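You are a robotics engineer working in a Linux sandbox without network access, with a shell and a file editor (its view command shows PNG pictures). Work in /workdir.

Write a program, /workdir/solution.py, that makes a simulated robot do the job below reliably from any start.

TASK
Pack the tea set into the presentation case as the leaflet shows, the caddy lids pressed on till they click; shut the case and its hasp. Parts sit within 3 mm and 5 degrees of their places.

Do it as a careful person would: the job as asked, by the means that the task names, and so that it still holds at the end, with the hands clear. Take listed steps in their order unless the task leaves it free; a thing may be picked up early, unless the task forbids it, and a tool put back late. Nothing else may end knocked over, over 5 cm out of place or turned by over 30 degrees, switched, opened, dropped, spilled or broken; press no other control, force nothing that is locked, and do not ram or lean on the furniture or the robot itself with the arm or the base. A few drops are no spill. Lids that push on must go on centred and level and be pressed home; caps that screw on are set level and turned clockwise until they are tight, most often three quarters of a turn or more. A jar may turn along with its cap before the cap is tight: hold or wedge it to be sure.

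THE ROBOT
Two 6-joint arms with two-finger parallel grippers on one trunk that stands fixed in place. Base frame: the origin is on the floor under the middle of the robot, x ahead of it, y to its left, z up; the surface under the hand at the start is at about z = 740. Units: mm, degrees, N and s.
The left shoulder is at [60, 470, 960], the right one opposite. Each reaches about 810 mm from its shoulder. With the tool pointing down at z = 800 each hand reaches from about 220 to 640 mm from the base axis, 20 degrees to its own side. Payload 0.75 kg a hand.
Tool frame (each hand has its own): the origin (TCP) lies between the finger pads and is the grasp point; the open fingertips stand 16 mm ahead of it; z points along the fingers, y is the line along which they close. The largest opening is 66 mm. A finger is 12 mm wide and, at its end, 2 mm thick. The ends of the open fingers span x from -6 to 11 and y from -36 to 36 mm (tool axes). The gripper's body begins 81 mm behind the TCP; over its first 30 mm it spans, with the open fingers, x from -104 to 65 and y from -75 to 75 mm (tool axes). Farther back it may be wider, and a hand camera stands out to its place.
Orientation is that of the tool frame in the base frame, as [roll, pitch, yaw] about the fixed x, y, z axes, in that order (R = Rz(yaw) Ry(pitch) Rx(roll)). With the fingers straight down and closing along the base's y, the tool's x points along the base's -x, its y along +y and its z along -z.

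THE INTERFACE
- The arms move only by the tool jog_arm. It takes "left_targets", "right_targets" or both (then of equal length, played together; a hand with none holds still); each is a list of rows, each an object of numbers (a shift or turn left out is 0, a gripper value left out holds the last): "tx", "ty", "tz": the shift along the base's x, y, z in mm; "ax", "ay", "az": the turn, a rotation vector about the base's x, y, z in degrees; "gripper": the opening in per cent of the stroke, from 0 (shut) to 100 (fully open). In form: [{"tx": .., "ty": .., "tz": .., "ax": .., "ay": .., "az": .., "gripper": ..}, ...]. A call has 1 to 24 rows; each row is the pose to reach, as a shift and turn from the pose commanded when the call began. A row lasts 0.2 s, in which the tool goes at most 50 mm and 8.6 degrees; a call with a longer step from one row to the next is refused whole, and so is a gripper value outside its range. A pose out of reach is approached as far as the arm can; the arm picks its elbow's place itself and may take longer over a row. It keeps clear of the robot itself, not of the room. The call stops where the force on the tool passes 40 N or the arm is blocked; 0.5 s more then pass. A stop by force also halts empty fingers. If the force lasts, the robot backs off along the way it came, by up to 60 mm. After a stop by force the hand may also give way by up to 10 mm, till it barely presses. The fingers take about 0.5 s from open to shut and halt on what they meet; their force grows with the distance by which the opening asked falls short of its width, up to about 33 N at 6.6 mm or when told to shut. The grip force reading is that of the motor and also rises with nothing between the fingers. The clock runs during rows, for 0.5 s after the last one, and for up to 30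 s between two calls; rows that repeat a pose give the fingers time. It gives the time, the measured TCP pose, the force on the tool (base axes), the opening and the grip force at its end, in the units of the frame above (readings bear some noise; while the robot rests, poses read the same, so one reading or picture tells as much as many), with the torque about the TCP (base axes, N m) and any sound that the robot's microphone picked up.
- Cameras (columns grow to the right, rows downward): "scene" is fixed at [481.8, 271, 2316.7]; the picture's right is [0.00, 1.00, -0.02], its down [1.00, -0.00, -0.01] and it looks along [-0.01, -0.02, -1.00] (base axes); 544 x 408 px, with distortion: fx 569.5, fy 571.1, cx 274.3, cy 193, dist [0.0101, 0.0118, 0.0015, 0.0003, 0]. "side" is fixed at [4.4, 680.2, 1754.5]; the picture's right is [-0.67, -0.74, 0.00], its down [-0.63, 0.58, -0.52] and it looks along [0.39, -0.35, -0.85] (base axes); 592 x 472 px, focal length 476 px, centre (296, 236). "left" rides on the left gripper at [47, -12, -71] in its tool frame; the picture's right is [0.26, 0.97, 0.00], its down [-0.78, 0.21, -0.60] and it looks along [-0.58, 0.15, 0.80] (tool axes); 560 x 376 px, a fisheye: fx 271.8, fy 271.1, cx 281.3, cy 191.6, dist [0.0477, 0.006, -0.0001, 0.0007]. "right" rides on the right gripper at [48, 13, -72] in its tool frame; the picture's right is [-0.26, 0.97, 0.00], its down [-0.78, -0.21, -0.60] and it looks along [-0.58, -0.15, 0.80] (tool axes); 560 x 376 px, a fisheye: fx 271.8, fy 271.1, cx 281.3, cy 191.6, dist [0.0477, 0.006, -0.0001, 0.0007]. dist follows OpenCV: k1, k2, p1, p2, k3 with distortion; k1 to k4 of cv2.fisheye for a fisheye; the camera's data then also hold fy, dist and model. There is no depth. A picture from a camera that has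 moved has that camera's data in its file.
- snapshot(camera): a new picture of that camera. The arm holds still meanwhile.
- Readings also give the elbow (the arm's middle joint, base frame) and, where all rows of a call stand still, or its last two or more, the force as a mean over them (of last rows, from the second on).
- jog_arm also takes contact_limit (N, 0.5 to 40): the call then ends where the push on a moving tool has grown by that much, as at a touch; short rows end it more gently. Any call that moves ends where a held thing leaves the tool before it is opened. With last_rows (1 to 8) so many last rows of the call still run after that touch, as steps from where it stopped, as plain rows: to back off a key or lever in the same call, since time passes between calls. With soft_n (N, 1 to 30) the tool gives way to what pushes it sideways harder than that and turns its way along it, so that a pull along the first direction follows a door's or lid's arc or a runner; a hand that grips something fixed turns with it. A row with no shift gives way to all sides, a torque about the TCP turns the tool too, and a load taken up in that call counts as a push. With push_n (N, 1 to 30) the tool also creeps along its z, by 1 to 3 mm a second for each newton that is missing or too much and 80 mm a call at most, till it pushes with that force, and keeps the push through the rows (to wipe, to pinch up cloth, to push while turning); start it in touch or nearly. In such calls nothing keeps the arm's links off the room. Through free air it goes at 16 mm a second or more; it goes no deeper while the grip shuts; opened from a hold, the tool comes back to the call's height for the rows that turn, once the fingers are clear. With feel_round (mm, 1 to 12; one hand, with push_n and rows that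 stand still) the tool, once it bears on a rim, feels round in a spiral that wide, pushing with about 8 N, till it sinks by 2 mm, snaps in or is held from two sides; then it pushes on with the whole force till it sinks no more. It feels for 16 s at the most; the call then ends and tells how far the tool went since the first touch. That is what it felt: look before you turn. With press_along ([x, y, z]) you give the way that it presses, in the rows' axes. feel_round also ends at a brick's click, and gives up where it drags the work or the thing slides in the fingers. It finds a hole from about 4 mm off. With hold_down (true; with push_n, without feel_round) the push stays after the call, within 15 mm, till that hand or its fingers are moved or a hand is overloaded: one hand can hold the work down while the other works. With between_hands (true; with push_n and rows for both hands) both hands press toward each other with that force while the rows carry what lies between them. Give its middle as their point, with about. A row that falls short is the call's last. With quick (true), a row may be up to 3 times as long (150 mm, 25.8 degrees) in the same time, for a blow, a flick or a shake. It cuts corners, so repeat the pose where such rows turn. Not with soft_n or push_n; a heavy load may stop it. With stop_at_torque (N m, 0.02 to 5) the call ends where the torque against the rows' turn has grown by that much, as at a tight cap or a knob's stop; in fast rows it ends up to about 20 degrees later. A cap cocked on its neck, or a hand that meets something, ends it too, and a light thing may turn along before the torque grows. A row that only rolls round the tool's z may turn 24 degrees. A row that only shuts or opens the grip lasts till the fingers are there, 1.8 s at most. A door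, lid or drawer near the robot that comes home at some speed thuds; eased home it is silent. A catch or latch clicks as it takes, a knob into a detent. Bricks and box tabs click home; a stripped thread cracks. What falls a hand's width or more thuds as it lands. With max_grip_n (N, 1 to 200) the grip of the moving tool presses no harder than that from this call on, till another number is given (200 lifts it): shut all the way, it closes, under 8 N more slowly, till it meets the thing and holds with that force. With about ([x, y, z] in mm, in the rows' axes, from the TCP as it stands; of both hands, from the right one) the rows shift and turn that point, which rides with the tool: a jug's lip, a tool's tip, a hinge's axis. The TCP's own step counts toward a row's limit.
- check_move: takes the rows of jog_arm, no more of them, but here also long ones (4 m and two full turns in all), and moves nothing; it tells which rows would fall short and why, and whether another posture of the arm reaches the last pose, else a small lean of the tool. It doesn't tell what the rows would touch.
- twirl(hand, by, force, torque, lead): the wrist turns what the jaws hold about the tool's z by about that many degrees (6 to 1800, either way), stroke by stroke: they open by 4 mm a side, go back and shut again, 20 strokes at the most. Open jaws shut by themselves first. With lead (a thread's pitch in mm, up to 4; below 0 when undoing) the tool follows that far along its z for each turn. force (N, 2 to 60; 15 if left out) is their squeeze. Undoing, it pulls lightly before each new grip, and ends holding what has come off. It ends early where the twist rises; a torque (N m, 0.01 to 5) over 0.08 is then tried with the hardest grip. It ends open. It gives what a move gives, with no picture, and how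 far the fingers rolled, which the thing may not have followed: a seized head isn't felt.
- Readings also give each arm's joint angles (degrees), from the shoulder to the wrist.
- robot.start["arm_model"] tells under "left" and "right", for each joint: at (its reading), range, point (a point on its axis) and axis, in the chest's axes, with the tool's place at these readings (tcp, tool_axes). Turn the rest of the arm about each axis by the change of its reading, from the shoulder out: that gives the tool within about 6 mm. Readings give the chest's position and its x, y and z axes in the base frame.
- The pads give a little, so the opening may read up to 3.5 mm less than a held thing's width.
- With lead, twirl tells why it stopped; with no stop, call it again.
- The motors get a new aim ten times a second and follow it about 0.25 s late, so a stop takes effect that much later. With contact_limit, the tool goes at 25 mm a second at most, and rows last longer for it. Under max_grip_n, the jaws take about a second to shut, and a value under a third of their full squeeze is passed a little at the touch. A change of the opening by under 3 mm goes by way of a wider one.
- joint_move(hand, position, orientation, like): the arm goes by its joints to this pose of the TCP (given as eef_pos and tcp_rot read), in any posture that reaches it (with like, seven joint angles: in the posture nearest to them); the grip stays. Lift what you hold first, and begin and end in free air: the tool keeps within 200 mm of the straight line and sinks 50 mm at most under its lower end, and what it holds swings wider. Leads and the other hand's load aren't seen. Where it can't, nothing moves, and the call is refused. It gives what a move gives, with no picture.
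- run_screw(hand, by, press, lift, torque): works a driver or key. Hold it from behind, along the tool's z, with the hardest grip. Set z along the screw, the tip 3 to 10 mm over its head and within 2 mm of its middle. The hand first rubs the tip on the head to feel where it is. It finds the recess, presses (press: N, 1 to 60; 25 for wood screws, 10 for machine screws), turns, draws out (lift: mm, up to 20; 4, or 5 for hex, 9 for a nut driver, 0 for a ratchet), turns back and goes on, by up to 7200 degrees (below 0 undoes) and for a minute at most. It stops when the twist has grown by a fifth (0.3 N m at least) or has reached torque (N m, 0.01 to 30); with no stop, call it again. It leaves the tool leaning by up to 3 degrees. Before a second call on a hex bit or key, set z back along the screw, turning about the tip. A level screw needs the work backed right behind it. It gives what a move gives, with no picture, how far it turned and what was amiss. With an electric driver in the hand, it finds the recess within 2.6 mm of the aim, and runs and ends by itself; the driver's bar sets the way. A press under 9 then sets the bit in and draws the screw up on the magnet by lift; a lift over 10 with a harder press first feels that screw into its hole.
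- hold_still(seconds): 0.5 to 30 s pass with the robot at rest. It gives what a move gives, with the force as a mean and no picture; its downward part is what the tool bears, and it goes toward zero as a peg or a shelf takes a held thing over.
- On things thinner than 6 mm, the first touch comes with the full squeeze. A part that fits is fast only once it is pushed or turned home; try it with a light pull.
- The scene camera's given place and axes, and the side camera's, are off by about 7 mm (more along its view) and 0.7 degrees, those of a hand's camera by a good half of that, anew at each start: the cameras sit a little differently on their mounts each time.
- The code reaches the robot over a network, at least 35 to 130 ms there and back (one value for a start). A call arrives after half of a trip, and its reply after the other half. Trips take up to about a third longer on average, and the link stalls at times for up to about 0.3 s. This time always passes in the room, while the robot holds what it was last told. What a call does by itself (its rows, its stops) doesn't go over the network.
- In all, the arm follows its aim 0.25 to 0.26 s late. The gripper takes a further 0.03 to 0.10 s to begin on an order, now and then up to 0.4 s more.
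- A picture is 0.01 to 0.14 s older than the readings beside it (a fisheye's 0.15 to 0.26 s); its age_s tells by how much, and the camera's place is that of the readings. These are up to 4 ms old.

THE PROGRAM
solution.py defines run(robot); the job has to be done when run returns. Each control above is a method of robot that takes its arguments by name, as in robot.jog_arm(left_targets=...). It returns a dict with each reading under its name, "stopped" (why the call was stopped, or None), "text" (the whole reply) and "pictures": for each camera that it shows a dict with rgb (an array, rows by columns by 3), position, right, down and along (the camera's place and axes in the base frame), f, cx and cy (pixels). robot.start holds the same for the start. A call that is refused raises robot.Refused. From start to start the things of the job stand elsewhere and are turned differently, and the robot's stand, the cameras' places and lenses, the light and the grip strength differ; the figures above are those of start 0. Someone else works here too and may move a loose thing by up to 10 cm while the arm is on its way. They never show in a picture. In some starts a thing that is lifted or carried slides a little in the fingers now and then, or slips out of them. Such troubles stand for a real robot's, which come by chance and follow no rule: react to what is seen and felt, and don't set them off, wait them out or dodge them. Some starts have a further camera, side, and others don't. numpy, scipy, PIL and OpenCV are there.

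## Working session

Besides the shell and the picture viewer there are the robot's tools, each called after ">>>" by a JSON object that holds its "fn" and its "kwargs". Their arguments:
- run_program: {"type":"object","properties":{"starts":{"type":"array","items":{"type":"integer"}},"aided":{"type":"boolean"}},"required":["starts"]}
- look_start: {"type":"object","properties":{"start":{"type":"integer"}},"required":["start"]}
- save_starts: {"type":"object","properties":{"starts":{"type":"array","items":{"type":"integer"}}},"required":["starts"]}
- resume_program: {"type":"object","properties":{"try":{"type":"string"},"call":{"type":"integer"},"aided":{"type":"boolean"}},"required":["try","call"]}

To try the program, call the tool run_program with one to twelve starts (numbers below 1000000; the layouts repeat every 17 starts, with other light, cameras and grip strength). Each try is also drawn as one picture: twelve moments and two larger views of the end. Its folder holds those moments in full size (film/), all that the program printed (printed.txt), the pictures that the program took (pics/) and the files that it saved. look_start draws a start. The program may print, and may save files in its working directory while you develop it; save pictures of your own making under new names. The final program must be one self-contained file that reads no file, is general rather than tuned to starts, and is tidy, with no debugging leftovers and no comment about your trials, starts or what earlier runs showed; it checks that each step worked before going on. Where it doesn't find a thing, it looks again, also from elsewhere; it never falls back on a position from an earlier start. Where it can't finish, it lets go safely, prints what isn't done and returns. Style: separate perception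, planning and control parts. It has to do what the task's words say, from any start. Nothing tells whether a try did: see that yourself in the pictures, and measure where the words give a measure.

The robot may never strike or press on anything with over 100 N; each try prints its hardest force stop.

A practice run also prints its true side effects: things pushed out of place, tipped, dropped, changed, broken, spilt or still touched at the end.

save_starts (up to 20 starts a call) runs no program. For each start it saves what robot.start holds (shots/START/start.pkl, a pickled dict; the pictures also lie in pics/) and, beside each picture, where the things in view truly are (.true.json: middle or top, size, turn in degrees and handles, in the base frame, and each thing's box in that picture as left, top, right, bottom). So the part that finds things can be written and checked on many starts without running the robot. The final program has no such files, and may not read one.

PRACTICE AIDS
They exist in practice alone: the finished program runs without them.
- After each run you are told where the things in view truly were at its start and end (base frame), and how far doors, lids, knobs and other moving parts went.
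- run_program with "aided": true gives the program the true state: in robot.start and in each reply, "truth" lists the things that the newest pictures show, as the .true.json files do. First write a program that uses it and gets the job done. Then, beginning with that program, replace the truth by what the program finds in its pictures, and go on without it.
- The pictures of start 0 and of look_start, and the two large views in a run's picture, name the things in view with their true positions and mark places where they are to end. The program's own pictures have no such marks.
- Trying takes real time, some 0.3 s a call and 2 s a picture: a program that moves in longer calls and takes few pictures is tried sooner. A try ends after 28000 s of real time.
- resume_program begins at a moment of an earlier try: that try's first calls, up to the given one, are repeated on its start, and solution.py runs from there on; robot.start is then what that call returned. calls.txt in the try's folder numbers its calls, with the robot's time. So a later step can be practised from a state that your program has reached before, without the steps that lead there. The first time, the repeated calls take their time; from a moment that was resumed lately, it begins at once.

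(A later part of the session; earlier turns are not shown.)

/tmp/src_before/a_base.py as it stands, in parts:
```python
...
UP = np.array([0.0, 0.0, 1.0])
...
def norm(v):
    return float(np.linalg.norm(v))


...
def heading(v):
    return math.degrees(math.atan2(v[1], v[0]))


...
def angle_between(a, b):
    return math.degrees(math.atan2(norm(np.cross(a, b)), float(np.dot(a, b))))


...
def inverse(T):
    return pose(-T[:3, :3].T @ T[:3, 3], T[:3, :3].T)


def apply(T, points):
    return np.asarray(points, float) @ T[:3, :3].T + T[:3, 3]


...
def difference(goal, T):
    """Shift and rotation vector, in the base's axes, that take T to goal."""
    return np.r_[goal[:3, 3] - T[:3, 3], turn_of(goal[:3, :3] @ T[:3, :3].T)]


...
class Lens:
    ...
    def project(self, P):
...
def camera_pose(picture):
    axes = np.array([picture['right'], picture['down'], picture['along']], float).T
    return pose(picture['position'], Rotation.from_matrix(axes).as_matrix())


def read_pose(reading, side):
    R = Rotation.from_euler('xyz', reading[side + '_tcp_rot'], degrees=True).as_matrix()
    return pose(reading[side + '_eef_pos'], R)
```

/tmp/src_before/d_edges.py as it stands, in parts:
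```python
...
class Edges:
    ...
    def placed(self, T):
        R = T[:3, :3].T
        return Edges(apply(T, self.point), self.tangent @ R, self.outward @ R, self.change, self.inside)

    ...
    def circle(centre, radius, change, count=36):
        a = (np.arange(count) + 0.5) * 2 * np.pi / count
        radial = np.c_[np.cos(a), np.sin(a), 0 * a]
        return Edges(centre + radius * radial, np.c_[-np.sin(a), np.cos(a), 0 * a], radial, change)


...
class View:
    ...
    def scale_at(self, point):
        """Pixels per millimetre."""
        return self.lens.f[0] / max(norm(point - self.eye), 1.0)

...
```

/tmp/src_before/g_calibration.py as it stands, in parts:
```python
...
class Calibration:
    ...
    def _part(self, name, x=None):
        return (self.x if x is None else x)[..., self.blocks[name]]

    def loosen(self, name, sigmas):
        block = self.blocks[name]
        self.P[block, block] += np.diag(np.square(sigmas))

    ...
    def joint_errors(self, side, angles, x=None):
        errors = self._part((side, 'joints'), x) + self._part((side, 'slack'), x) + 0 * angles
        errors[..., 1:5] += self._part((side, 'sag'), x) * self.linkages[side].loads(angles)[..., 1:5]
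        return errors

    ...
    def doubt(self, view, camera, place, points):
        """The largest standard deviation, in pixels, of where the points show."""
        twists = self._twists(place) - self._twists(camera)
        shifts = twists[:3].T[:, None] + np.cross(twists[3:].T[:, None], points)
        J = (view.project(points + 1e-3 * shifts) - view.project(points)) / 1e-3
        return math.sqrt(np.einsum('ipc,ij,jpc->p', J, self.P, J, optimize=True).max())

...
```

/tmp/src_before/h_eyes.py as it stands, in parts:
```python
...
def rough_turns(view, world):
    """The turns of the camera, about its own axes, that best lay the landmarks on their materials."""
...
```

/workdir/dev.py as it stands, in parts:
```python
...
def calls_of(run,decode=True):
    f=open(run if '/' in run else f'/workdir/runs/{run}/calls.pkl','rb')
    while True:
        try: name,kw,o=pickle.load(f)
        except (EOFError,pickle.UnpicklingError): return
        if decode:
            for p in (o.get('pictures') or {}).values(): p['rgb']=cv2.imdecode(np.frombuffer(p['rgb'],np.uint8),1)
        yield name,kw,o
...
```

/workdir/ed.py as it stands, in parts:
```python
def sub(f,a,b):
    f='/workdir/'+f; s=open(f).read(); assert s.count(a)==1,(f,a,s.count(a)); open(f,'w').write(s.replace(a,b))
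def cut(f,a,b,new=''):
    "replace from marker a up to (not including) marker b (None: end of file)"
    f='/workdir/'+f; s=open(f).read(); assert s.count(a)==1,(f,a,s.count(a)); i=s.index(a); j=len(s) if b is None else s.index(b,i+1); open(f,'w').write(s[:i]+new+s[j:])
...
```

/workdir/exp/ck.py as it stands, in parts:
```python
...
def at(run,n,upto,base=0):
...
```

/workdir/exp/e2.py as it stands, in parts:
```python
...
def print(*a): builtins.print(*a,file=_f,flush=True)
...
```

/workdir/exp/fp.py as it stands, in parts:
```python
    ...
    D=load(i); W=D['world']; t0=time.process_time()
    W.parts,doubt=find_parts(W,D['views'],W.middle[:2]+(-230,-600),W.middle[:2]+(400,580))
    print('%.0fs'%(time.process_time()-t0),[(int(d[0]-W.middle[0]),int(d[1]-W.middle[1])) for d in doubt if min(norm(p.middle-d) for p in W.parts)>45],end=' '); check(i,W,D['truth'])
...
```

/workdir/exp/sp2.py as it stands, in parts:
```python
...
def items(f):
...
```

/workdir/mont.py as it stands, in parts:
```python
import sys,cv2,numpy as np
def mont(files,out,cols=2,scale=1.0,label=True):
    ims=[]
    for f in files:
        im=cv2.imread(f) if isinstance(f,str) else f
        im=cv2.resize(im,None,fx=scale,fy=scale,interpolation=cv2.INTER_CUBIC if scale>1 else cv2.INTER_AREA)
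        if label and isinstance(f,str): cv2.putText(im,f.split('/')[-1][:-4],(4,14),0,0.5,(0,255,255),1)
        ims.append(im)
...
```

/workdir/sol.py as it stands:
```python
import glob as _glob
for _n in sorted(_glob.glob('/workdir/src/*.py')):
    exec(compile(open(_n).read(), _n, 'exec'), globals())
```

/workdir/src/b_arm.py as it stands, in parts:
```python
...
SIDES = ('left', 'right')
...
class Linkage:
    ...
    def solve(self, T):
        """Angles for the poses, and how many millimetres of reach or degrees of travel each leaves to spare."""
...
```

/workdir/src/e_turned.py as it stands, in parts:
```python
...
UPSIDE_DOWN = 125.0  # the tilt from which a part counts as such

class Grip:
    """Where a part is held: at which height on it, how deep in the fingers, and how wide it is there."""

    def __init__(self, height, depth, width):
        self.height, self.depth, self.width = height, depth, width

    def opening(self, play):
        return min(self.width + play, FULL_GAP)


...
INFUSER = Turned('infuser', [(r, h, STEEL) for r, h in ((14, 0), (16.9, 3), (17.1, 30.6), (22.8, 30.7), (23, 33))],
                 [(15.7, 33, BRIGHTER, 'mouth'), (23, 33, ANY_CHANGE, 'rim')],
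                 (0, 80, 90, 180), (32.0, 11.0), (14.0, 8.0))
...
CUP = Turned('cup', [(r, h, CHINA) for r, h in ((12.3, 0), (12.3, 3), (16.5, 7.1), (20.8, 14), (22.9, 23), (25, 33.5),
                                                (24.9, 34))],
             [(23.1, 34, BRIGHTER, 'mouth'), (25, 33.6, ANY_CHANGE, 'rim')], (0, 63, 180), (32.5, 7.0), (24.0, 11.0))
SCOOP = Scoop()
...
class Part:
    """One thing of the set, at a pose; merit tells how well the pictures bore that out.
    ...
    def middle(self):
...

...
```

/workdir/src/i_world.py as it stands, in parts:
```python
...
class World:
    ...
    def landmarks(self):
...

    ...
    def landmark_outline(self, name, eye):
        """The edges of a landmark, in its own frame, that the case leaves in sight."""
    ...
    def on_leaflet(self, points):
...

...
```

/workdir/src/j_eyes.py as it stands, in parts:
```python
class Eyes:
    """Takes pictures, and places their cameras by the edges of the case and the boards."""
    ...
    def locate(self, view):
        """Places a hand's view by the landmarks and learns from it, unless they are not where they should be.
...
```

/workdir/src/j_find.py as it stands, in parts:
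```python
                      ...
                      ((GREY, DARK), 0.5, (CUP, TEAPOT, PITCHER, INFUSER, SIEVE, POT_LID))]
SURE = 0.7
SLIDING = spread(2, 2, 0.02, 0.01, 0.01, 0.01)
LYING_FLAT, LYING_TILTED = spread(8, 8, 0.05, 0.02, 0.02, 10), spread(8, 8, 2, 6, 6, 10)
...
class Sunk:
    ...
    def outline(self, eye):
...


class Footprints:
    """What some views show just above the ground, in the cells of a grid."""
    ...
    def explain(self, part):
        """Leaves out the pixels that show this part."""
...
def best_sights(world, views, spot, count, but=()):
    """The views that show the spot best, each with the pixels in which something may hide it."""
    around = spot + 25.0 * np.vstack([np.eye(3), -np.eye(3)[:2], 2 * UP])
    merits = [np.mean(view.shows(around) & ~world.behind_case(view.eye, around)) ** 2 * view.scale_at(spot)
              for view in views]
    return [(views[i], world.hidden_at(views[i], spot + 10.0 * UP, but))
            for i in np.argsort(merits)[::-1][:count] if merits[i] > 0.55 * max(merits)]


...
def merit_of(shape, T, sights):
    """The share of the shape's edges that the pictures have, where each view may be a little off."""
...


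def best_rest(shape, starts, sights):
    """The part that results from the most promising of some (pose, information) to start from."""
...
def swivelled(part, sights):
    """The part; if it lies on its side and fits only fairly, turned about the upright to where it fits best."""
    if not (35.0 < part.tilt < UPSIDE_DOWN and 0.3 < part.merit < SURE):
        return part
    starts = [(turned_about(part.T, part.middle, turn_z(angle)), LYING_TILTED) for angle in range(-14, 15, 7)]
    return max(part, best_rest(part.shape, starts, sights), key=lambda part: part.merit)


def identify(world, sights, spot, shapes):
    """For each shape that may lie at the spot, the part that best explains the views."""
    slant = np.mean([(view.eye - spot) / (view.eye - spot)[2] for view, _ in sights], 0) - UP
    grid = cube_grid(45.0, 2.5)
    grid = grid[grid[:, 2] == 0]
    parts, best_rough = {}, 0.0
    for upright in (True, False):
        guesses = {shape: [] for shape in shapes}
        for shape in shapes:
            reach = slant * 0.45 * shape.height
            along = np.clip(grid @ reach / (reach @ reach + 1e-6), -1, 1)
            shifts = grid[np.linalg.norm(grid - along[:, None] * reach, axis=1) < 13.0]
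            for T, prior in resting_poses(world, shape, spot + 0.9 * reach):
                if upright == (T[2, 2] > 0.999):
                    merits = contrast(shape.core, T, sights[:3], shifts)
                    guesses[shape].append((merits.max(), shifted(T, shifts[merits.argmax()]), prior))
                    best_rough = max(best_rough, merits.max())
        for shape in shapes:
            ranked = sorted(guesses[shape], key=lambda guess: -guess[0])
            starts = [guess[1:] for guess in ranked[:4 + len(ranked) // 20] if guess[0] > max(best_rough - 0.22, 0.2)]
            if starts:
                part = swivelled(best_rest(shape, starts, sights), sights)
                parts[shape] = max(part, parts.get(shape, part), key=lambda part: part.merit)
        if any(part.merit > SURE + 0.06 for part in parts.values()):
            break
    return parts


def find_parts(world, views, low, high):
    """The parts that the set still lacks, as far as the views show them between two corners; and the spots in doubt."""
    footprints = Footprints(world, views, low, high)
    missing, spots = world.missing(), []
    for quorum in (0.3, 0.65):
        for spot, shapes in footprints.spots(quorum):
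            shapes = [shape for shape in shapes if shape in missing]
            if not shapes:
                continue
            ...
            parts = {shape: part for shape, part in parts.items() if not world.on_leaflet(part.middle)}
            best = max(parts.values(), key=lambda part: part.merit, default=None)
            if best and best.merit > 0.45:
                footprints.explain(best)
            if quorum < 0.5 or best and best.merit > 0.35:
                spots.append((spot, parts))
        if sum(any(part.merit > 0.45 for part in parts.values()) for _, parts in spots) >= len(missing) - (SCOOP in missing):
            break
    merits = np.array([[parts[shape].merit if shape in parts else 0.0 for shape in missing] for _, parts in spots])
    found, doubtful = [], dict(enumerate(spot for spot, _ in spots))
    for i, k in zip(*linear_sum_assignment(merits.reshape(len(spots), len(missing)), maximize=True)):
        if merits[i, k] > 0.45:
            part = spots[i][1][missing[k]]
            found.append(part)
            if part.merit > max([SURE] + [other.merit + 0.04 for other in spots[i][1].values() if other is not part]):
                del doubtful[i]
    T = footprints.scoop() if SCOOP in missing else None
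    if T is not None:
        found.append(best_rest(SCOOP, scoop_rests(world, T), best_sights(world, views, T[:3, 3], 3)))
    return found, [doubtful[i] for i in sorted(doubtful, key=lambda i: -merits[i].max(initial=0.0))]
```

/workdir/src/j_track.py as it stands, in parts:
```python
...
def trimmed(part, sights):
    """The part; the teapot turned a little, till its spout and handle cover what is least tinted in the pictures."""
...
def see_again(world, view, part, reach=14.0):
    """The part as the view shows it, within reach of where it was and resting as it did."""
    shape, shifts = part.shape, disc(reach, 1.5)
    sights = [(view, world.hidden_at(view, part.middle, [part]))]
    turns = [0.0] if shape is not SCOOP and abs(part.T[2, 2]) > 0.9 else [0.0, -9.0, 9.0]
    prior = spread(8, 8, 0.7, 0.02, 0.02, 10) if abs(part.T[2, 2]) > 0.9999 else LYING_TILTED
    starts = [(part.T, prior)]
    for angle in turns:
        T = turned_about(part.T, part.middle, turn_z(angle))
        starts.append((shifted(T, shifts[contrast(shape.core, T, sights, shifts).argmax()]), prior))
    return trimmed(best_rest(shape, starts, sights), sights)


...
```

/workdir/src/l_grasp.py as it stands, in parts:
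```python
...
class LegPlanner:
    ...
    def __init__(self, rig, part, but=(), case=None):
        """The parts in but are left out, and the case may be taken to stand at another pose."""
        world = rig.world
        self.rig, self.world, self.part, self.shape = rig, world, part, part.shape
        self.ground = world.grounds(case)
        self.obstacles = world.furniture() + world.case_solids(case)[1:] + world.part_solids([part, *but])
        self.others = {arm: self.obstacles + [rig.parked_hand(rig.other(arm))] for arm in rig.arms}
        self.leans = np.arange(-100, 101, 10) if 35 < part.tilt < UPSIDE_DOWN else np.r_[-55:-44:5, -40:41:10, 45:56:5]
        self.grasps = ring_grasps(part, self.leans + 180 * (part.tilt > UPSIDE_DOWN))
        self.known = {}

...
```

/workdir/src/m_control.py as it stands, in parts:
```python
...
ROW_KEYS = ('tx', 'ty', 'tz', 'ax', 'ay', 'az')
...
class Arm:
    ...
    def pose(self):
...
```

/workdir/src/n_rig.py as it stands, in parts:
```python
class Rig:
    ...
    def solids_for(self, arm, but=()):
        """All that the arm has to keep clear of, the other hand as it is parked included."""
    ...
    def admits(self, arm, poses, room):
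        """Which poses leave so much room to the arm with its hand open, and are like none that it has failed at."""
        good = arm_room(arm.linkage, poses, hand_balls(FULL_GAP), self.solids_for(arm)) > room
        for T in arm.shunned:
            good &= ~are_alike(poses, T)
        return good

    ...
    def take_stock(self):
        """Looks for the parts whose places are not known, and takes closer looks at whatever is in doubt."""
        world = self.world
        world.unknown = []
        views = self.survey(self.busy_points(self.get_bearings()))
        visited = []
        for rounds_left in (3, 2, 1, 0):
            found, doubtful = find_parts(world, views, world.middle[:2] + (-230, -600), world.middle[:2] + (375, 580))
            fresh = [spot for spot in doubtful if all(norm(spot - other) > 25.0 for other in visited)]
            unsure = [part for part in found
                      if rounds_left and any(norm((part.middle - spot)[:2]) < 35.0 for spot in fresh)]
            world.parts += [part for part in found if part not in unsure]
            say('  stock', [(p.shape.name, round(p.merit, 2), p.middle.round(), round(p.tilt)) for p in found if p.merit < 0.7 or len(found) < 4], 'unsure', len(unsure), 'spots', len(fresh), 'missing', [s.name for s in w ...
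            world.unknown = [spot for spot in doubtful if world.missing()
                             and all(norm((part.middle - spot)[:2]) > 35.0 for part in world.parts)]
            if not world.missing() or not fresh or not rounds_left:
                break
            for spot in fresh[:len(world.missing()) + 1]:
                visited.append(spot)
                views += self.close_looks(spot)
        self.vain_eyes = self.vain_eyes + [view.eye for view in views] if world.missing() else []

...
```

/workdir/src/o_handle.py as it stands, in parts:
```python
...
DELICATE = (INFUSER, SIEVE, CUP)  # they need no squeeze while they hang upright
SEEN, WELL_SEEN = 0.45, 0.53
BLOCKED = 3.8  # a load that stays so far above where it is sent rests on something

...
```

```bash
cd /workdir && python3 - <<'EOF'
import sys; sys.path.insert(0,'/workdir')
from ed import sub, cut
sub('src/j_find.py', """    return max(part, best_rest(part.shape, starts, sights), key=lambda part: part.merit)
""", """    best = best_rest(part.shape, starts, sights)
    return swivelled(best, sights) if best.merit > part.merit + 0.02 else part
""")
cut('src/j_find.py', "def find_parts(world", "    merits = np.array([[parts[shape]", '''def candidates(world, footprints, missing):
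    """The spots that are not bare, each with the missing parts that may lie there.

    Steel mirrors the ground; so if the plain spots are too few, those that only some of the views show are tried too.
    """
    spots, wanted = [], sum(shape is not SCOOP for shape in missing)
    for quorum, least in ((0.3, 0.0), (0.65, 0.35)):
        for spot, shapes in footprints.spots(quorum) if wanted > 0 else ():
            shapes = [shape for shape in shapes if shape in missing]
            if not shapes:
                continue
            parts = identify(world, best_sights(world, footprints.views, spot, 4), spot, shapes)
            parts = {shape: part for shape, part in parts.items() if not world.on_leaflet(part.middle)}
            best = max(parts.values(), key=lambda part: part.merit, default=Part(shapes[0], pose(spot)))
            if best.merit > SEEN:
                footprints.explain(best)
                wanted -= 1
            if best.merit >= least:
                spots.append((spot, parts))
    return spots


def find_parts(world, views):
    """The parts that the set still lacks, as far as the views show them; and the spots in doubt."""
    footprints = Footprints(world, views, world.middle[:2] + (-230, -600), world.middle[:2] + (375, 580))
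    missing = world.missing()
    spots = candidates(world, footprints, missing)
''')
sub('src/j_find.py', "if merits[i, k] > 0.45:", "if merits[i, k] > SEEN:")
sub('src/j_find.py', "SURE = 0.7\n", "SEEN, WELL_SEEN, SURE = 0.45, 0.53, 0.7  # shares of a part's edges that the pictures bear out\n")
sub('src/o_handle.py', "SEEN, WELL_SEEN = 0.45, 0.53\n", "")
sub('src/n_rig.py', "find_parts(world, views, world.middle[:2] + (-230, -600), world.middle[:2] + (375, 580))", "find_parts(world, views)")
sub('src/j_track.py', "    return trimmed(best_rest(shape, starts, sights), sights)", "    return trimmed(swivelled(best_rest(shape, starts, sights), sights), sights)")
sub('exp/fp.py', "find_parts(W,D['views'],W.middle[:2]+(-230,-600),W.middle[:2]+(400,580))", "find_parts(W,D['views'])")
EOF
grep -ln 'find_parts' exp/*.py | tr '\n' ' '; cat > /tmp/t4.py <<'EOF'
import sys; sys.path.insert(0,'/workdir/exp')
from ck import *
for run,n,upto,base,skip,sh in (('047_start85',301,354,301,4,INFUSER),('047_start85',358,397,301,0,INFUSER),('045_start86',257,296,0,2,INFUSER),('045_start85',61,119,0,3,CUP)):
    job,views,top=at(run,n,upto,base); w=job.world; views=views[skip:]
    w.parts=[p for p in w.parts if p.shape is not sh or sh is CUP and norm(p.middle[:2]-(622,-8))>30]
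    t=time.process_time(); f,d=find_parts(w,views); print(run,[(p.shape.name,round(p.merit,2),p.middle,round(p.tilt)) for p in f],d,'%.1fs'%(time.process_time()-t))
EOF
./py /tmp/t4.py
```

```text
exp/e9.py exp/fp.py 047_start85 [('infuser', np.float64(0.83), array([432.8, 591.1, 768.6]), 79)] [array([793.6, 339.6, 747. ])] 3.1s
047_start85 [('infuser', np.float64(0.46), array([432.1, 595. , 764.5]), 180)] [array([433.4, 594.3, 755. ])] 1.2s
045_start86 [('infuser', np.float64(0.73), array([348.8, 154.3, 758.7]), 81)] [array([787.8, 226.7, 747. ]), array([760.8, 232.7, 747. ])] 2.5s
045_start85 [('cup', np.float64(0.53), array([460.6,  43.2, 762. ]), 64), ('green caddy', np.float64(0.86), array([608. , 394.5, 777. ]), 0)] [array([461.6,  45.4, 747. ]), array([830.6, 333.4, 747. ])] 2.4s
```

```bash
cd /workdir && python3 - <<'EOF'
import sys; sys.path.insert(0,'/workdir')
from ed import sub, cut
sub('src/j_find.py', """            if starts:
                part = swivelled(best_rest(shape, starts, sights), sights)
""", """            for lying in {is_lying(T) for T, _ in starts}:
                alike = [start for start in starts if is_lying(start[0]) == lying]
                part = swivelled(best_rest(shape, alike, sights), sights)
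""")
sub('src/j_find.py', "if not (35.0 < part.tilt < UPSIDE_DOWN and 0.3 < part.merit < SURE):", "if not (is_lying(part.T) and 0.3 < part.merit < SURE):")
sub('src/l_grasp.py', "if 35 < part.tilt < UPSIDE_DOWN else", "if is_lying(part.T) else")
sub('src/e_turned.py', """class Grip:""", """def is_lying(T):
    return 35.0 < angle_between(T[:3, 2], UP) < UPSIDE_DOWN


class Grip:""")
EOF
cat >> /tmp/t4.py <<'EOF'
from mont import mont
ims=[]; p=f[0]; S=best_sights(w,views,p.middle,4); print([(v.n,round(merit_of(p.shape,p.T,[(v,h)]),2)) for v,h in S],[t for t in S[0][0].truth if norm(t['centre']-p.middle)<30])
for v,h in S:
    u=v.project(p.middle).round(); im=np.uint8(v.image.clip(0,255))[...,::-1].copy(); im[h>0]//=2
    im=cv2.resize(cv2.getRectSubPix(im,(101,101),tuple(map(float,u))),(303,303),interpolation=cv2.INTER_CUBIC)
    for q in v.project(p.shape.outline(apply(inverse(p.T),v.eye)).placed(p.T).point): cv2.circle(im,tuple(((q-u+50.5)*3).astype(int).tolist()),1,(0,0,255),-1)
    ims.append(im)
mont(ims,'v/a.png',4,1.0)
EOF
./py /tmp/t4.py
```

```text
047_start85 [('infuser', np.float64(0.83), array([432.8, 591.1, 768.6]), 79)] [array([793.6, 339.6, 747. ])] 2.4s
047_start85 [('infuser', np.float64(0.46), array([432.1, 595. , 764.5]), 180)] [array([433.4, 594.3, 755. ])] 1.4s
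045_start86 [('infuser', np.float64(0.73), array([348.8, 154.3, 758.7]), 81)] [array([787.8, 226.7, 747. ]), array([760.8, 232.7, 747. ])] 2.6s
045_start85 [('cup', np.float64(0.53), array([460.6,  43.2, 762. ]), 64), ('green caddy', np.float64(0.86), array([608. , 394.5, 777. ]), 0)] [array([461.6,  45.4, 747. ]), array([830.6, 333.4, 747. ])] 2.0s
[(117, np.float64(0.15)), (119, np.float64(0.69)), (101, np.float64(0.63))] [{'name': 'flowered cup', 'centre': [452.0, 48.0, 760.0], 'size': [50.0, 50.0, 34.0], 'yaw': 109.0, 'tilt': 62, 'foot_top_z': [729.0, 790.0]}]
```

View /workdir/v/a.png

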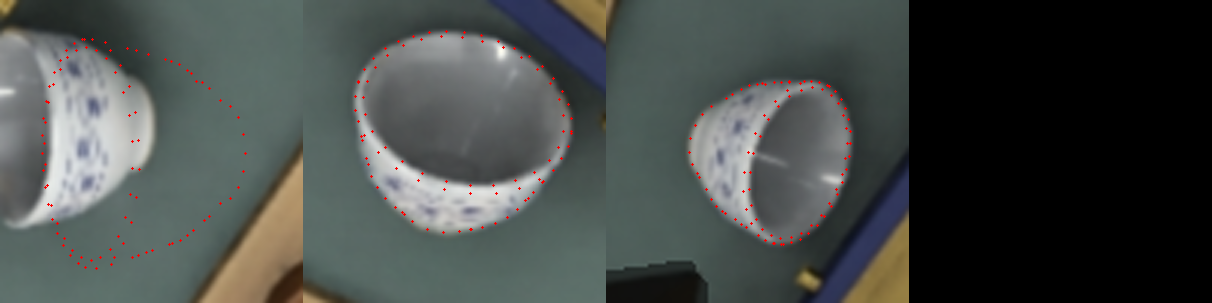

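```bash
cd /workdir && cat > /tmp/t5.py <<'EOF'
import sys; sys.path.insert(0,'/workdir/exp')
from ck import *
from mont import mont
import sol
_rel=Eyes.relocate
def rel(s,v):
    T=v.T.copy(); sup=v.support; _rel(s,v); print(v.n,{k[0]:(int(a),int(b)) for k,(a,b) in sup.items()},'->',{k[0]:(int(a),int(b)) for k,(a,b) in v.support.items()},v.astray,difference(v.T,T))
Eyes.relocate=rel
job,views,top=at('045_start85',61,119,0); w=job.world
ims=[]
for v in views[-2:]:
    im=np.uint8(v.image.clip(0,255))[...,::-1].copy()
    for name,T in w.landmarks().items():
        for q in v.project(apply(T,w.landmark_outline(name,apply(inverse(T),v.eye)).point)): cv2.circle(im,tuple(q.astype(int).tolist()),1,(0,0,255),-1)
    ims.append(im)
mont(ims,'v/a.png',2,1.3)
EOF
./py /tmp/t5.py | tail -8; sed -n 114,120p runs/045_start85/calls.txt | cut -c1-150
```

```text
101 {'c': (293, 319), 'l': (5, 6), 'r': (25, 29)} -> {'c': (291, 319), 'l': (5, 6), 'r': (4, 29)} ['right board'] [-0.3 -0.1 -0.2  0.1 -0.2 -0.3]
103 {'c': (276, 282), 'l': (30, 38), 'r': (13, 15)} -> {'c': (276, 282), 'l': (32, 38), 'r': (3, 13)} [] [-0.2 -0.5  0.   0.  -0.  -0.1]
106 {'c': (56, 65), 'r': (83, 86)} -> {'c': (43, 61), 'r': (80, 84)} [] [ 0.3 -0.6 -0.5 -0.2 -0.  -0.1]
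108 {'c': (10, 11), 'r': (49, 51)} -> {'c': (1, 10), 'r': (49, 50)} [] [ 1.8 -1.3  0.2 -0.1  0.1  0.2]
110 {'r': (50, 51)} -> {'r': (50, 51)} [] [ 1.6 -0.9 -0.1 -0.2  0.1  0.2]
112 {} -> {'r': (2, 5)} [] [-0.4 -0.6 -0.4 -0.   0.1 -0.1]
117 {'c': (17, 58), 'r': (28, 51)} -> {'c': (16, 59), 'r': (6, 49)} ['case', 'right board'] [ 0.   0.   0.1 -0.   0.1 -0. ]
119 {'c': (126, 134), 'r': (53, 54)} -> {'c': (125, 134), 'r': (53, 54)} [] [ 0.   0.   0.1 -0.   0.  -0. ]
114 215.1 s jog_arm
115 220.6 s jog_arm
116 224.6 s jog_arm
117 224.6 s snapshot
118 228.8 s jog_arm
119 228.8 s snapshot
120 235.1 s jog_arm
```

View /workdir/v/a.png

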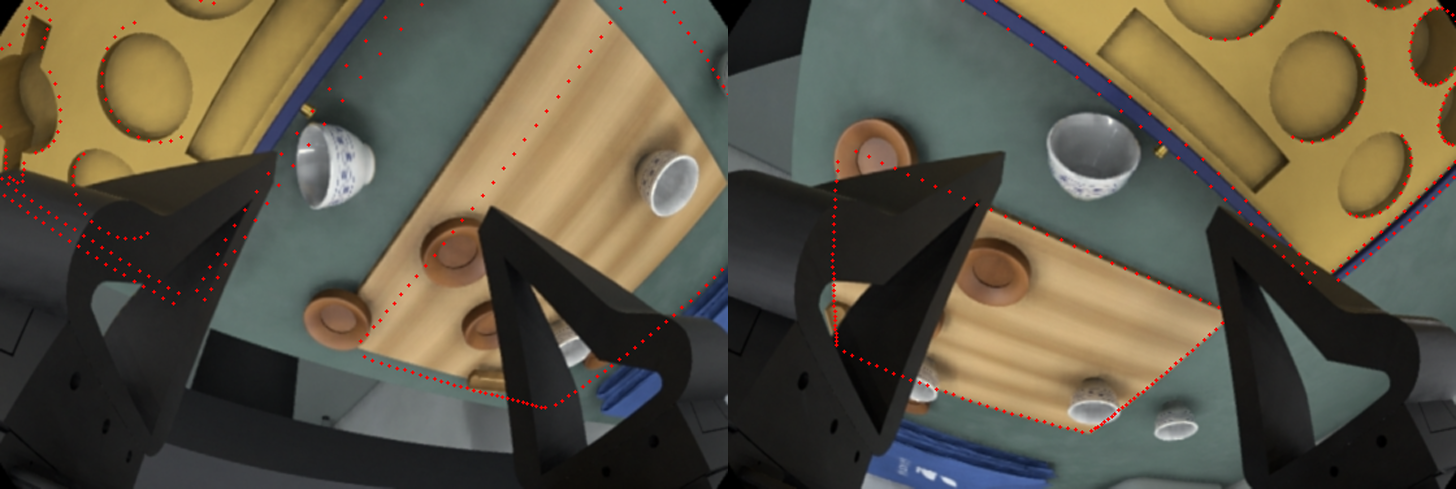

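```bash
cd /workdir && cat src/g_calibration.py | sed -n 1,125p; grep -c "\['case'" runs/04[035]*/log.txt; grep -h "\['case'\|board'\]" runs/04[035]*/log.txt | cut -c1-170 | head -30
```

```text
# ======================================================================
# Perception: a Kalman filter on the arms' errors, the cameras' mounts and the fixed landmarks
# ======================================================================

def small_poses(steps):
    """Poses of an array of shifts and rotation vectors."""
    T = np.zeros(steps.shape[:-1] + (4, 4))
    T[..., :3, :3] = Rotation.from_rotvec(steps[..., 3:].reshape(-1, 3), degrees=True).as_matrix().reshape(
        steps.shape[:-1] + (3, 3))
    T[..., :3, 3] = steps[..., :3]
    T[..., 3, 3] = 1.0
    return T


def table_poses(places):
    """Poses on the table of an array of x, y and yaw."""
    zero = np.zeros(places.shape[:-1] + (1,))
    return small_poses(np.concatenate([places[..., :2], zero + TABLE_Z, zero, zero, places[..., 2:]], -1))


class Calibration:
    """Knows where the tools and cameras truly are, and the poses of the case and the boards."""

    JOINT_ERROR = [2.0, 2.0, 2.0, 3.0, 3.0, 3.0]
    SLACK = vec(0.15, 0.15, 0.15, 0.2, 0.2, 0.2)
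    SLACK_TRAVEL = 25.0

    def __init__(self, start, linkages):
        self.linkages = linkages
        self.blocks, self.x, self.P = {}, np.zeros(0), np.zeros((0, 0))
        self.base, self.last_angles = {}, {}
        for side in SIDES:
            self.base[side] = inverse(read_pose(start, side)) @ camera_pose(start['pictures'][side])
            self.last_angles[side] = linkages[side].angles(start)
            self._add((side, 'joints'), self.JOINT_ERROR)
            self._add((side, 'sag'), [0.5, 0.5, 0.5, 0.5])
            self._add((side, 'stand'), [1.0, 1.0, 3.0, 0.1, 0.1, 0.1])
            self._add((side, 'slack'), self.SLACK)
            self._add((side, 'mount'), [3.5, 3.5, 3.5, 0.3, 0.3, 0.3])
        self.base['scene'] = camera_pose(start['pictures']['scene'])
        self._add(('scene', 'mount'), [6.0, 6.0, 12.0, 0.6, 0.6, 0.6])

    def _add(self, name, sigmas):
        n, m = len(self.x), len(sigmas)
        self.blocks[name] = slice(n, n + m)
        self.x = np.r_[self.x, np.zeros(m)]
        self.P = np.pad(self.P, (0, m))
        self.P[n:, n:] = np.diag(np.square(sigmas))

    def _part(self, name, x=None):
        return (self.x if x is None else x)[..., self.blocks[name]]

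    def loosen(self, name, sigmas):
        block = self.blocks[name]
        self.P[block, block] += np.diag(np.square(sigmas))

    def set_landmark(self, name, T, sigmas=(25.0, 25.0, 5.0)):
        if name not in self.blocks:
            self._add(name, sigmas)
        block = self.blocks[name]
        self.x[block] = T[0, 3], T[1, 3], heading(T[:3, 0])
        self.P[block], self.P[:, block] = 0.0, 0.0
        self.loosen(name, sigmas)

    def landmark(self, name, x=None):
        return table_poses(self._part(name, x))

    def joint_errors(self, side, angles, x=None):
        errors = self._part((side, 'joints'), x) + self._part((side, 'slack'), x) + 0 * angles
        errors[..., 1:5] += self._part((side, 'sag'), x) * self.linkages[side].loads(angles)[..., 1:5]
        return errors

    def stand(self, side, x=None):
        shoulder = pose(self.linkages[side].shoulder)
        return shoulder @ small_poses(self._part((side, 'stand'), x)) @ inverse(shoulder)

    def tool(self, side, angles, x=None):
        """The tool's true pose at the angles that the motors read."""
        return self.stand(side, x) @ self.linkages[side].tool(angles + self.joint_errors(side, angles, x))

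    def angles_for(self, side, T):
        """The angles that the motors have to read for the tool to be at T, and the reach to spare."""
        true, spare = self.linkages[side].solve(inverse(self.stand(side)) @ T)
        return true - self.joint_errors(side, true - self._part((side, 'joints'))), spare

    def mount(self, name, x=None):
        return self.base[name] @ small_poses(self._part((name, 'mount'), x))

    def seat_camera(self, side, position):
        self.x[self.blocks[side, 'mount']][:3] = apply(inverse(self.base[side]), position)

    def state(self):
        return self.x.copy(), self.P.copy()

    def restore(self, state):
        self.x, self.P = (array.copy() for array in state)

    def forget_slack(self, side, keep):
        block = self.blocks[side, 'slack']
        self.x[block] *= keep
        self.P[block] *= keep
        self.P[:, block] *= keep
        self.loosen((side, 'slack'), self.SLACK * math.sqrt(1 - keep ** 2))

    def travel(self, side, angles):
        """The part of a joint's error that the model leaves out is forgotten as the arm moves."""
        self.forget_slack(side, 0.9 * math.exp(-norm(angles - self.last_angles[side]) / self.SLACK_TRAVEL))
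        self.last_angles[side] = angles
        self.linkages[side].errors = self.joint_errors(side, angles)

    def _twists(self, place):
        """How a pose, given as a function of the state, shifts at the origin and turns with each state entry."""
        step = 1e-3
        T = place(np.vstack([self.x, self.x + step * np.eye(len(self.x))]))
        D = (T[1:] - T[0]) @ inverse(T[0]) / step
        return np.c_[D[:, :3, 3], D[:, 2, 1], D[:, 0, 2], D[:, 1, 0]].T

    def doubt(self, view, camera, place, points):
        """The largest standard deviation, in pixels, of where the points show."""
        twists = self._twists(place) - self._twists(camera)
        shifts = twists[:3].T[:, None] + np.cross(twists[3:].T[:, None], points)
        J = (view.project(points + 1e-3 * shifts) - view.project(points)) / 1e-3
        return math.sqrt(np.einsum('ipc,ij,jpc->p', J, self.P, J, optimize=True).max())

runs/040_start70/log.txt:0
runs/040_start71/log.txt:0
runs/040_start72/log.txt:0
runs/040_start75/log.txt:0
runs/040_start77/log.txt:0
runs/040_start84/log.txt:0
runs/043_start33/log.txt:0
runs/043_start40/log.txt:0
runs/043_start45/log.txt:0
runs/043_start70/log.txt:0
runs/043_start71/log.txt:1
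runs/043_start84/log.txt:0
runs/045_start73/log.txt:0
runs/045_start78/log.txt:0
runs/045_start82/log.txt:0
runs/045_start85/log.txt:1
runs/045_start86/log.txt:0
   hover #131 infuser merit 0.79 d [ 0.  -0.1 -0.2 -0.  -0.  -0.1] tilt 0.0 {'c': '16/42', 'l': '53/54'} ['case']
   hover #207 cup merit 0.69 d [ 0.2  0.5  0.1  0.6 -0.1  1.6] tilt 61.4 {'c': '25/62', 'r': '34/41'} ['case']
```

```bash
cd /workdir && cat >> /tmp/t5.py <<'EOF'
C=[c for c in calls_of('045_start85',False) if c[0]!='note']
for n in (113,114,115,116,117,118):
    name,k,o=C[n]; print(n,name,[(a,len(b)) for a,b in k.items() if 'targets' in a],k.get('camera'),o.get('time_s'),o.get('left_joint angles'),o.get('right_joint angles'),o.get('stopped'),o['text'][:80].replace('\n',' '))
for v in views: print(v.n,v.side,v.angles)
v=views[-2]; print(rough_turns(v,w))
EOF
./py /tmp/t5.py | tail -30
```

```text
108 {'c': (10, 11), 'r': (49, 51)} -> {'c': (1, 10), 'r': (49, 50)} [] [ 1.8 -1.3  0.2 -0.1  0.1  0.2]
110 {'r': (50, 51)} -> {'r': (50, 51)} [] [ 1.6 -0.9 -0.1 -0.2  0.1  0.2]
112 {} -> {'r': (2, 5)} [] [-0.4 -0.6 -0.4 -0.   0.1 -0.1]
117 {'c': (17, 58), 'r': (28, 51)} -> {'c': (16, 59), 'r': (6, 49)} ['case', 'right board'] [ 0.   0.   0.1 -0.   0.1 -0. ]
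119 {'c': (126, 134), 'r': (53, 54)} -> {'c': (125, 134), 'r': (53, 54)} [] [ 0.   0.   0.1 -0.   0.  -0. ]
113 jog_arm [('right_targets', 24)] None 212.4 [-16.9, -14.3, 0.0, 124.9, -1.4, 72.2, 0.8] [61.7, -0.7, 0.0, 104.8, -0.1, 72.6, 12.9] None time_s: 212.4 left_eef_pos: [302.4, 548.4, 960.2] left_tcp_rot: [178.7, -2.8, -1
114 jog_arm [('right_targets', 11)] None 215.1 [-16.9, -14.3, 0.0, 124.9, -1.4, 72.2, 0.8] [31.8, -13.8, 0.0, 124.4, 0.2, 69.1, 0.4] None time_s: 215.1 left_eef_pos: [302.5, 548.4, 960.3] left_tcp_rot: [178.7, -2.8, -1
115 jog_arm [('left_targets', 24)] None 220.6 [27.5, 23.7, 0.0, 52.1, -1.9, 107.1, -85.8] [31.8, -13.8, 0.0, 124.5, 0.2, 69.1, 0.4] None time_s: 220.6 left_eef_pos: [467.5, 265.2, 1085.2] left_tcp_rot: [-177.3, -2.0, 
116 jog_arm [('left_targets', 17)] None 224.6 [44.8, 67.6, 0.0, 16.0, -2.0, 100.3, -120.9] [31.8, -13.8, 0.0, 124.5, 0.2, 69.1, 0.4] None time_s: 224.6 left_eef_pos: [479.6, 62.9, 853.0] left_tcp_rot: [-175.6, 0.3, 14.
117 snapshot [] left None None None None taken
118 jog_arm [('left_targets', 16)] None 228.8 [45.5, 48.9, 0.0, 49.7, -1.6, 84.5, -30.4] [31.8, -13.9, 0.0, 124.5, 0.2, 69.1, 0.4] None time_s: 228.8 left_eef_pos: [450.2, 80.7, 868.6] left_tcp_rot: [-179.8, -3.4, 10
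65 right [39.9 53.  60.5  0.5 24.1 -0.2]
67 right [40.3 60.7 50.8 -0.4 25.2  0.4]
85 left [ 14.7  -4.1 120.9   1.4  66.3  -1.4]
87 left [ 24.4 -16.  119.4   1.5  87.3  53.6]
89 left [24.7  4.7 95.8  1.3 82.5 -1.2]
91 left [ 4.4  4.5 96.2  1.6 82.3 53.6]
93 left [-5.5 17.9 77.5  1.7 87.4 53.5]
95 left [ 4.7 40.7 54.3  1.4 73.  -1.2]
97 left [-25.3  38.7  41.5   1.3  86.3 -56.3]
99 left [-35.3  30.6  58.    1.6  89.8  53.8]
101 left [-45.4  31.5  69.5   1.3  76.6 -56.2]
103 left [-45.2   4.6  95.7   1.6  82.1 -56.1]
106 right [66.2  5.3 95.4 -0.1 79.  55.5]
108 right [35.9 20.9 86.9 -0.  72.1 55.4]
110 right [25.9 30.  58.2 -0.1 86.9 55.2]
112 right [15.9 41.4 40.1 -0.1 83.8 55.3]
117 left [-44.8  70.   11.2   1.8 102.7 120.9]
119 left [-45.4  48.9  49.6   1.5  84.5  30.4]
<generator object rough_turns at 0x7f78cdd8add0>
```

```bash
cd /workdir && cat > /tmp/t6.py <<'EOF'
import sys; sys.path.insert(0,'/workdir/exp')
from ck import *
np.set_printoptions(precision=2)
for run in ('045_start85','045_start86','045_start73','045_start78','045_start82'):
    last=None; D=[]; n=-1
    for name,k,o in calls_of(run,False):
        if name=='note': continue
        n+=1
        if name=='start': base={s:inverse(read_pose(o,s))@camera_pose(o['pictures'][s]) for s in SIDES}
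        if 'left_eef_pos' in o: last=o
        if name=='snapshot' and k['camera'] in SIDES:
            s=k['camera']; d=difference(camera_pose(o['pictures'][s])@inverse(base[s]),read_pose(last,s)); D.append((n,norm(d[:3]),norm(d[3:]),o['pictures'][s].get('age_s',0)))
    D=np.array(D); print(run,len(D),np.percentile(D[:,1:],[50,90,99],axis=0).T.ravel(),D[(D[:,1]>1.2)|(D[:,2]>.4)].tolist(), D[D[:,0]==117])
EOF
./py /tmp/t6.py | cut -c1-600; cat src/h_eyes.py | sed -n 35,70p
```

```text
045_start85 89 [0.6  1.21 1.97 0.08 0.17 0.22 0.22 0.24 0.25] [[97.0, 1.8063839894309617, 0.29699406390211874, 0.219], [180.0, 1.3337341292117086, 0.09365202722127708, 0.247], [185.0, 1.208917625356468, 0.11474731224288721, 0.243], [197.0, 2.2045257942682994, 0.07188705043440681, 0.211], [202.0, 1.93954893582417, 0.033597754907854264, 0.202], [205.0, 1.580992196451959, 0.1702735475198558, 0.215], [207.0, 1.4628489855582307, 0.1583762855289363, 0.219], [214.0, 1.3638698301578884, 0.1008167827676178, 0.215], [219.0, 1.2293218006151407, 0.12329438453934487, 0.197], [251.0, 1.6357779833414157, 0.1
045_start86 238 [0.95 2.21 3.31 0.08 0.13 0.19 0.18 0.2  0.21] [[30.0, 1.771008687826915, 0.05757263380360743, 0.2], [32.0, 1.2755839555451167, 0.04565895231123133, 0.175], [34.0, 1.3748153484103995, 0.08657954714859838, 0.206], [44.0, 2.547740071035375, 0.07562303958317862, 0.189], [56.0, 2.0501444729532134, 0.1001052312085384, 0.183], [65.0, 1.2850195221714436, 0.09726362866278633, 0.183], [69.0, 1.5680712043748744, 0.14604157946303273, 0.182], [91.0, 1.9824808172935742, 0.06881495511171688, 0.188], [93.0, 2.0159714025704663, 0.07133313604829897, 0.191], [143.0, 2.2972828520260498, 0.0812355
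045_start73 183 [0.76 1.5  2.15 0.07 0.11 0.15 0.18 0.2  0.21] [[35.0, 1.9785567473989665, 0.023464889606394788, 0.213], [38.0, 1.2702154911400503, 0.15241765244715316, 0.174], [133.0, 1.323460581690276, 0.02065452402457854, 0.211], [135.0, 1.4550017050542676, 0.12842209233266527, 0.199], [139.0, 1.8283241179101661, 0.08025322106166861, 0.193], [141.0, 1.9230883749360905, 0.055350295958746056, 0.211], [143.0, 2.0535271702077367, 0.03746719952193194, 0.201], [165.0, 1.2534513711144468, 0.10422371618618786, 0.171], [341.0, 1.3442982209166057, 0.11911822751524154, 0.183], [349.0, 1.33001868297424
045_start78 172 [0.67 1.47 2.22 0.06 0.1  0.11 0.22 0.24 0.25] [[30.0, 1.3321338966583542, 0.041270937279650886, 0.218], [32.0, 1.2222042997447038, 0.030789554886534478, 0.195], [40.0, 1.3969014735986856, 0.05812937928045847, 0.215], [42.0, 1.7432568778448088, 0.0166391569953944, 0.2], [176.0, 2.6089180866820985, 0.09398382481050434, 0.196], [178.0, 2.408524495981672, 0.09644508022066685, 0.202], [187.0, 1.8645540496685642, 0.06785219682667977, 0.202], [189.0, 1.8388892569414426, 0.041780047512769494, 0.21], [197.0, 2.0421701063160076, 0.10944950004550748, 0.223], [227.0, 1.3001124814614748, 0
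045_start82 163 [0.79 1.6  2.33 0.11 0.16 0.23 0.21 0.25 0.26] [[30.0, 1.4507733435039207, 0.10651655130240247, 0.202], [38.0, 1.9651358125937979, 0.1932267065063381, 0.213], [44.0, 1.3973226903741236, 0.15633426127298458, 0.195], [47.0, 1.4222091575102886, 0.2136049588800448, 0.208], [91.0, 1.245866971107926, 0.15131433721404225, 0.212], [93.0, 1.2524975128410212, 0.13795924220471875, 0.205], [184.0, 1.3366772906947062, 0.118059138735419, 0.25], [218.0, 1.3043378255534386, 0.12874874482387896, 0.214], [220.0, 1.33056281327434, 0.1280019224952026, 0.214], [227.0, 1.4910774299680054, 0.16935227
    """Where a hand's camera sits in the tool's frame, from a view of the fingers that is placed in that frame."""
    shifts = cube_grid(18.0, 1.5)
    edges = finger_outline(gap)[::2]
    brightness = view.image @ np.float32(BRIGHTER)
    pixels, normals = view.project(edges.point + shifts[:, None]), view.trace(edges)[1]
    outer, inner = sample(brightness, pixels + 4 * normals), sample(brightness, pixels - 4 * normals)
    merit = np.mean(np.clip(np.log((outer + 10) / (inner + 10)), -0.5, 0.7) - np.clip(inner - 60, 0, 40) / 60, 1)
    fits = []
    for _ in range(8):
        shift = shifts[merit.argmax()]
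        merit[np.linalg.norm(shifts - shift, axis=1) < 4] = -np.inf
        fits.append(refine(lambda eye: finger_outline(gap), [(view, view.hidden)], pose(shift),
                           spread(5, 5, 5, 0.05, 0.05, 0.05), (6, 4, 3, 2), pose()))
    return view.eye - max(fits, key=lambda fit: fit.agreeing).T[:3, 3]


def rough_turns(view, world):
    """The turns of the camera, about its own axes, that best lay the landmarks on their materials."""
    probes = []
    for name, T in world.landmarks().items():
        edges = world.landmark_outline(name, apply(inverse(T), view.eye))
        sides = [(-10.0, BOARD, True), (10.0, TABLE, True)]
        if name == 'case':
            edges, sides = edges[edges.change[:, 2] > 0.5], [(-8.0, LINING, True), (14.0, LINING, False)]
        probes += [(p, label, there) for offset, label, there in sides
                   for p in apply(T, edges.point + offset * edges.outward)]
    points, labels, there = map(np.array, zip(*probes))
    turns = cube_grid(10.0, 2.0)
    pixels = view.lens.project(apply(view.to_camera, points) @ Rotation.from_rotvec(turns, degrees=True).as_matrix())
    seen = sample(np.where(view.hidden > 0, DARK, view.labels).astype(np.uint8), pixels, DARK, cv2.INTER_NEAREST)
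    votes = np.sum(np.where((seen == labels) == there, 1.0, -1.0) * among(seen, (TABLE, BOARD, LINING, NAVY)), 1)
    for _ in range(4):
        best = turns[votes.argmax()]
        votes[np.linalg.norm(turns - best, axis=1) < 3.0] = -np.inf
        yield best
```

```bash
cd /workdir && cat > /tmp/t7.py <<'EOF'
import sys; sys.path.insert(0,'/workdir/exp')
from ck import *
job,views,top=at('045_start85',61,119,0); w=job.world; c=w.calibration; v=views[-2]; T0=v.T.copy()
print('errors',c.joint_errors('left',v.angles))
c.loosen(('left','slack'),[3]*6); job.rig.eyes.locate(v); print(v.support,v.astray,c._part(('left','slack')),difference(v.T,T0))
C=[x for x in calls_of('045_start85',False) if x[0]!='note']
print(np.array([[r[k] for k in ROW_KEYS] for r in C[116][1]['left_targets']])[-8:]); print(C[116][2]['text'][-400:]); print(job.rig.arms[0].linkage.limits)
EOF
./py /tmp/t7.py
```

```text
errors [ 0.2  0.2 -0.8 -1.9 -2.6  1.4]
{'case': (np.float64(57.3161232108058), np.int64(62)), 'right board': (np.float64(51.61332695428791), np.int64(72))} [] [-0.4 -2.1 -1.2  0.4 -1.6 -0.4] [ 1.6 -5.9 28.9 -3.1 -3.7  0.1]
[[ -33.4 -160.9  -63.4   -0.3    1.8  -52.3]
 [ -24.3 -169.8  -94.9   -0.2    1.8  -52.4]
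 [ -14.6 -179.2 -124.9   -0.3    1.5  -52.5]
 [  -4.5 -189.1 -154.1   -0.5    1.1  -52.6]
 [   4.8 -198.2 -185.5   -0.4    1.1  -52.6]
 [  13.  -206.4 -217.1   -0.4    1.4  -52.4]
 [  13.  -206.4 -217.1   -0.4    1.4  -52.4]
 [  13.  -206.4 -217.1   -0.4    1.4  -52.4]]
_force: [2.1, 2.2, 0.4]
right_mean force: [2.11, 1.22, -0.21]
right_moment: [0.0, -0.03, 0.03]
right_finger_gap: 65.9
right_finger_force: 0.0
right_joint angles: [31.8, -13.8, 0.0, 124.5, 0.2, 69.1, 0.4]
right_elbow: [50.0, -478.7, 1267.0]
left joints allow a turn about the tool's z of: [50.0, -290.0]
chest position: [0.1, 0.1, 959.9]
chest axes: [[1.0, 0.0, 0.0], [0.0, 1.0, 0.0], [0.0, 0.0, 1.0]]
[[-175.  175.]
 [-104.   70.]
 [   2.  178.]
 [-175.  175.]
 [-105.  126.]
 [-175.  175.]]
```

```bash
cd /workdir && sed -n 1,34p src/k_plan.py; sed -n '/^def viewpoints/,$p' src/k_plan.py
```

```text
# ======================================================================
# Planning: room for the arm, routes and viewpoints
# ======================================================================

FAR = 40.0


class Trouble(Exception):
    """A step did not work out."""


class Lost(Trouble):
    """A part is no longer where it was thought to be."""

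    def __init__(self, part, how):
        super().__init__('the %s %s' % (part.shape.name, how))
        self.part = part


def between(a, b, shift_step, turn_step):
    """Poses on the straight way from a to b, without a."""
    d = difference(b, a)
    count = max(1, math.ceil(max(norm(d[:3]) / shift_step, norm(d[3:]) / turn_step)))
    return [moved(a, d * i / count) for i in range(1, count + 1)]


def are_alike(poses, T):
    """Which of the poses lie within a hand's width and some 25 degrees of T."""
    near = np.linalg.norm(poses[:, :3, 3] - T[:3, 3], axis=1) < 100.0
    return near & (np.sum(poses[:, :3, :3] * T[:3, :3], (1, 2)) > 2.8)


def room_of(points, radii, solids):
def viewpoints(linkage):
    """Poses of the tool from which its camera looks down at the table."""
    poses = [pose(linkage.shoulder * vec(1, 1, 0) + distance * bearing(azimuth) + height * UP,
                  tool_axes(azimuth, lean, roll))
             for distance, lean in ((240, -8), (310, 0), (380, 0), (450, 0), (520, 5), (590, 15))
             for azimuth in range(-75, 76, 10) for height in (930.0, 1000.0) for roll in (0, -55, 55)]
    return np.array([T for T in poses if T[0, 3] > 220])


def close_viewpoints(linkage, spot):
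    """Poses of the tool from which its camera has a close view of the spot."""
    return np.array([pose(spot, tool_axes(linkage.azimuth(spot) + skew, lean)) @ pose(vec(25.0, 0.0, -110.0))
                     for skew in range(-120, 121, 30) for lean in (0, 20, 40, 55)])
```

```bash
cd /workdir && sed -n '/^def arm_room/,/^def /p' src/k_plan.py; python3 - <<'EOF'
import sys; sys.path.insert(0,'/workdir')
from ed import sub, cut
sub('src/n_rig.py', """self.solids_for(arm)) > room
""", """self.solids_for(arm)) > room
        good &= arm.linkage.solve(poses)[1] > 8.0
""")
sub('src/j_find.py', """** 2 * view.scale_at(spot)
              for view in views]""", """** 2 * view.scale_at(spot)
              * (0.4 if 'case' in view.astray else 1.0) for view in views]""")
EOF
cat >> /tmp/t4.py <<'EOF'
EOF
sed -i 's/^from mont import mont/raise SystemExit/' /tmp/t4.py; ./py /tmp/t4.py
cat > /tmp/t8.py <<'EOF'
import sys; sys.path.insert(0,'/workdir/exp')
from ck import *
import sol
job,views,top=at('047_start85',358,397,301); w=job.world
w.parts=[p for p in w.parts if p.shape is not INFUSER]
_b=sol.best_rest
def b(shape,starts,s):
    p=_b(shape,starts,s); print([(round(angle_between(T[:3,2],UP)),round(heading(T[:3,2]))) for T,_ in starts],round(p.merit,2),round(p.tilt),round(heading(p.T[:3,2])),p.middle); return p
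sol.best_rest=b
find_parts(w,views)
EOF
./py /tmp/t8.py
```

```text
def arm_room(linkage, poses, balls, solids):
    """The room that the arm, and the balls that ride with its tool, have at each pose; far below 0 out of reach."""
    poses = np.reshape(poses, (-1, 4, 4))
    angles, spare = linkage.solve(poses)
    room = np.full(len(poses), -1000.0)
    within = spare > 0
    if within.any():
        hand = balls[:, :3] @ np.swapaxes(poses[within, :3, :3], 1, 2) + poses[within, None, :3, 3]
        room[within] = np.minimum(room_of(*linkage.balls(angles[within]), solids), room_of(hand, balls[:, 3], solids))
    return room


def swing(linkage, a, b, pace=(34.0, 6.7)):
047_start85 [('infuser', np.float64(0.83), array([432.8, 591.1, 768.6]), 79)] [array([793.6, 339.6, 747. ])] 2.9s
047_start85 [('infuser', np.float64(0.46), array([432.1, 595. , 764.5]), 180)] [array([433.4, 594.3, 755. ])] 1.4s
045_start86 [('infuser', np.float64(0.73), array([348.8, 154.3, 758.7]), 81)] [array([787.8, 226.7, 747. ]), array([760.8, 232.7, 747. ])] 2.9s
045_start85 [('cup', np.float64(0.71), array([460.7,  43.2, 761.9]), 64), ('green caddy', np.float64(0.86), array([608. , 394.5, 777. ]), 0)] [array([830.6, 333.4, 747. ])] 1.6s
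[(0, 0)] 0.41 0 -105 [435.6 591.8 764.5]
[(180, 0)] 0.46 180 -46 [432.1 595.  764.5]
[(90, 180), (90, 0), (80, 90), (90, 150)] 0.46 90 155 [432.4 591.7 768.3]
[(90, 141), (90, 148), (90, 155), (90, 162), (90, 169)] 0.47 89 157 [432.1 591.4 767.2]
```

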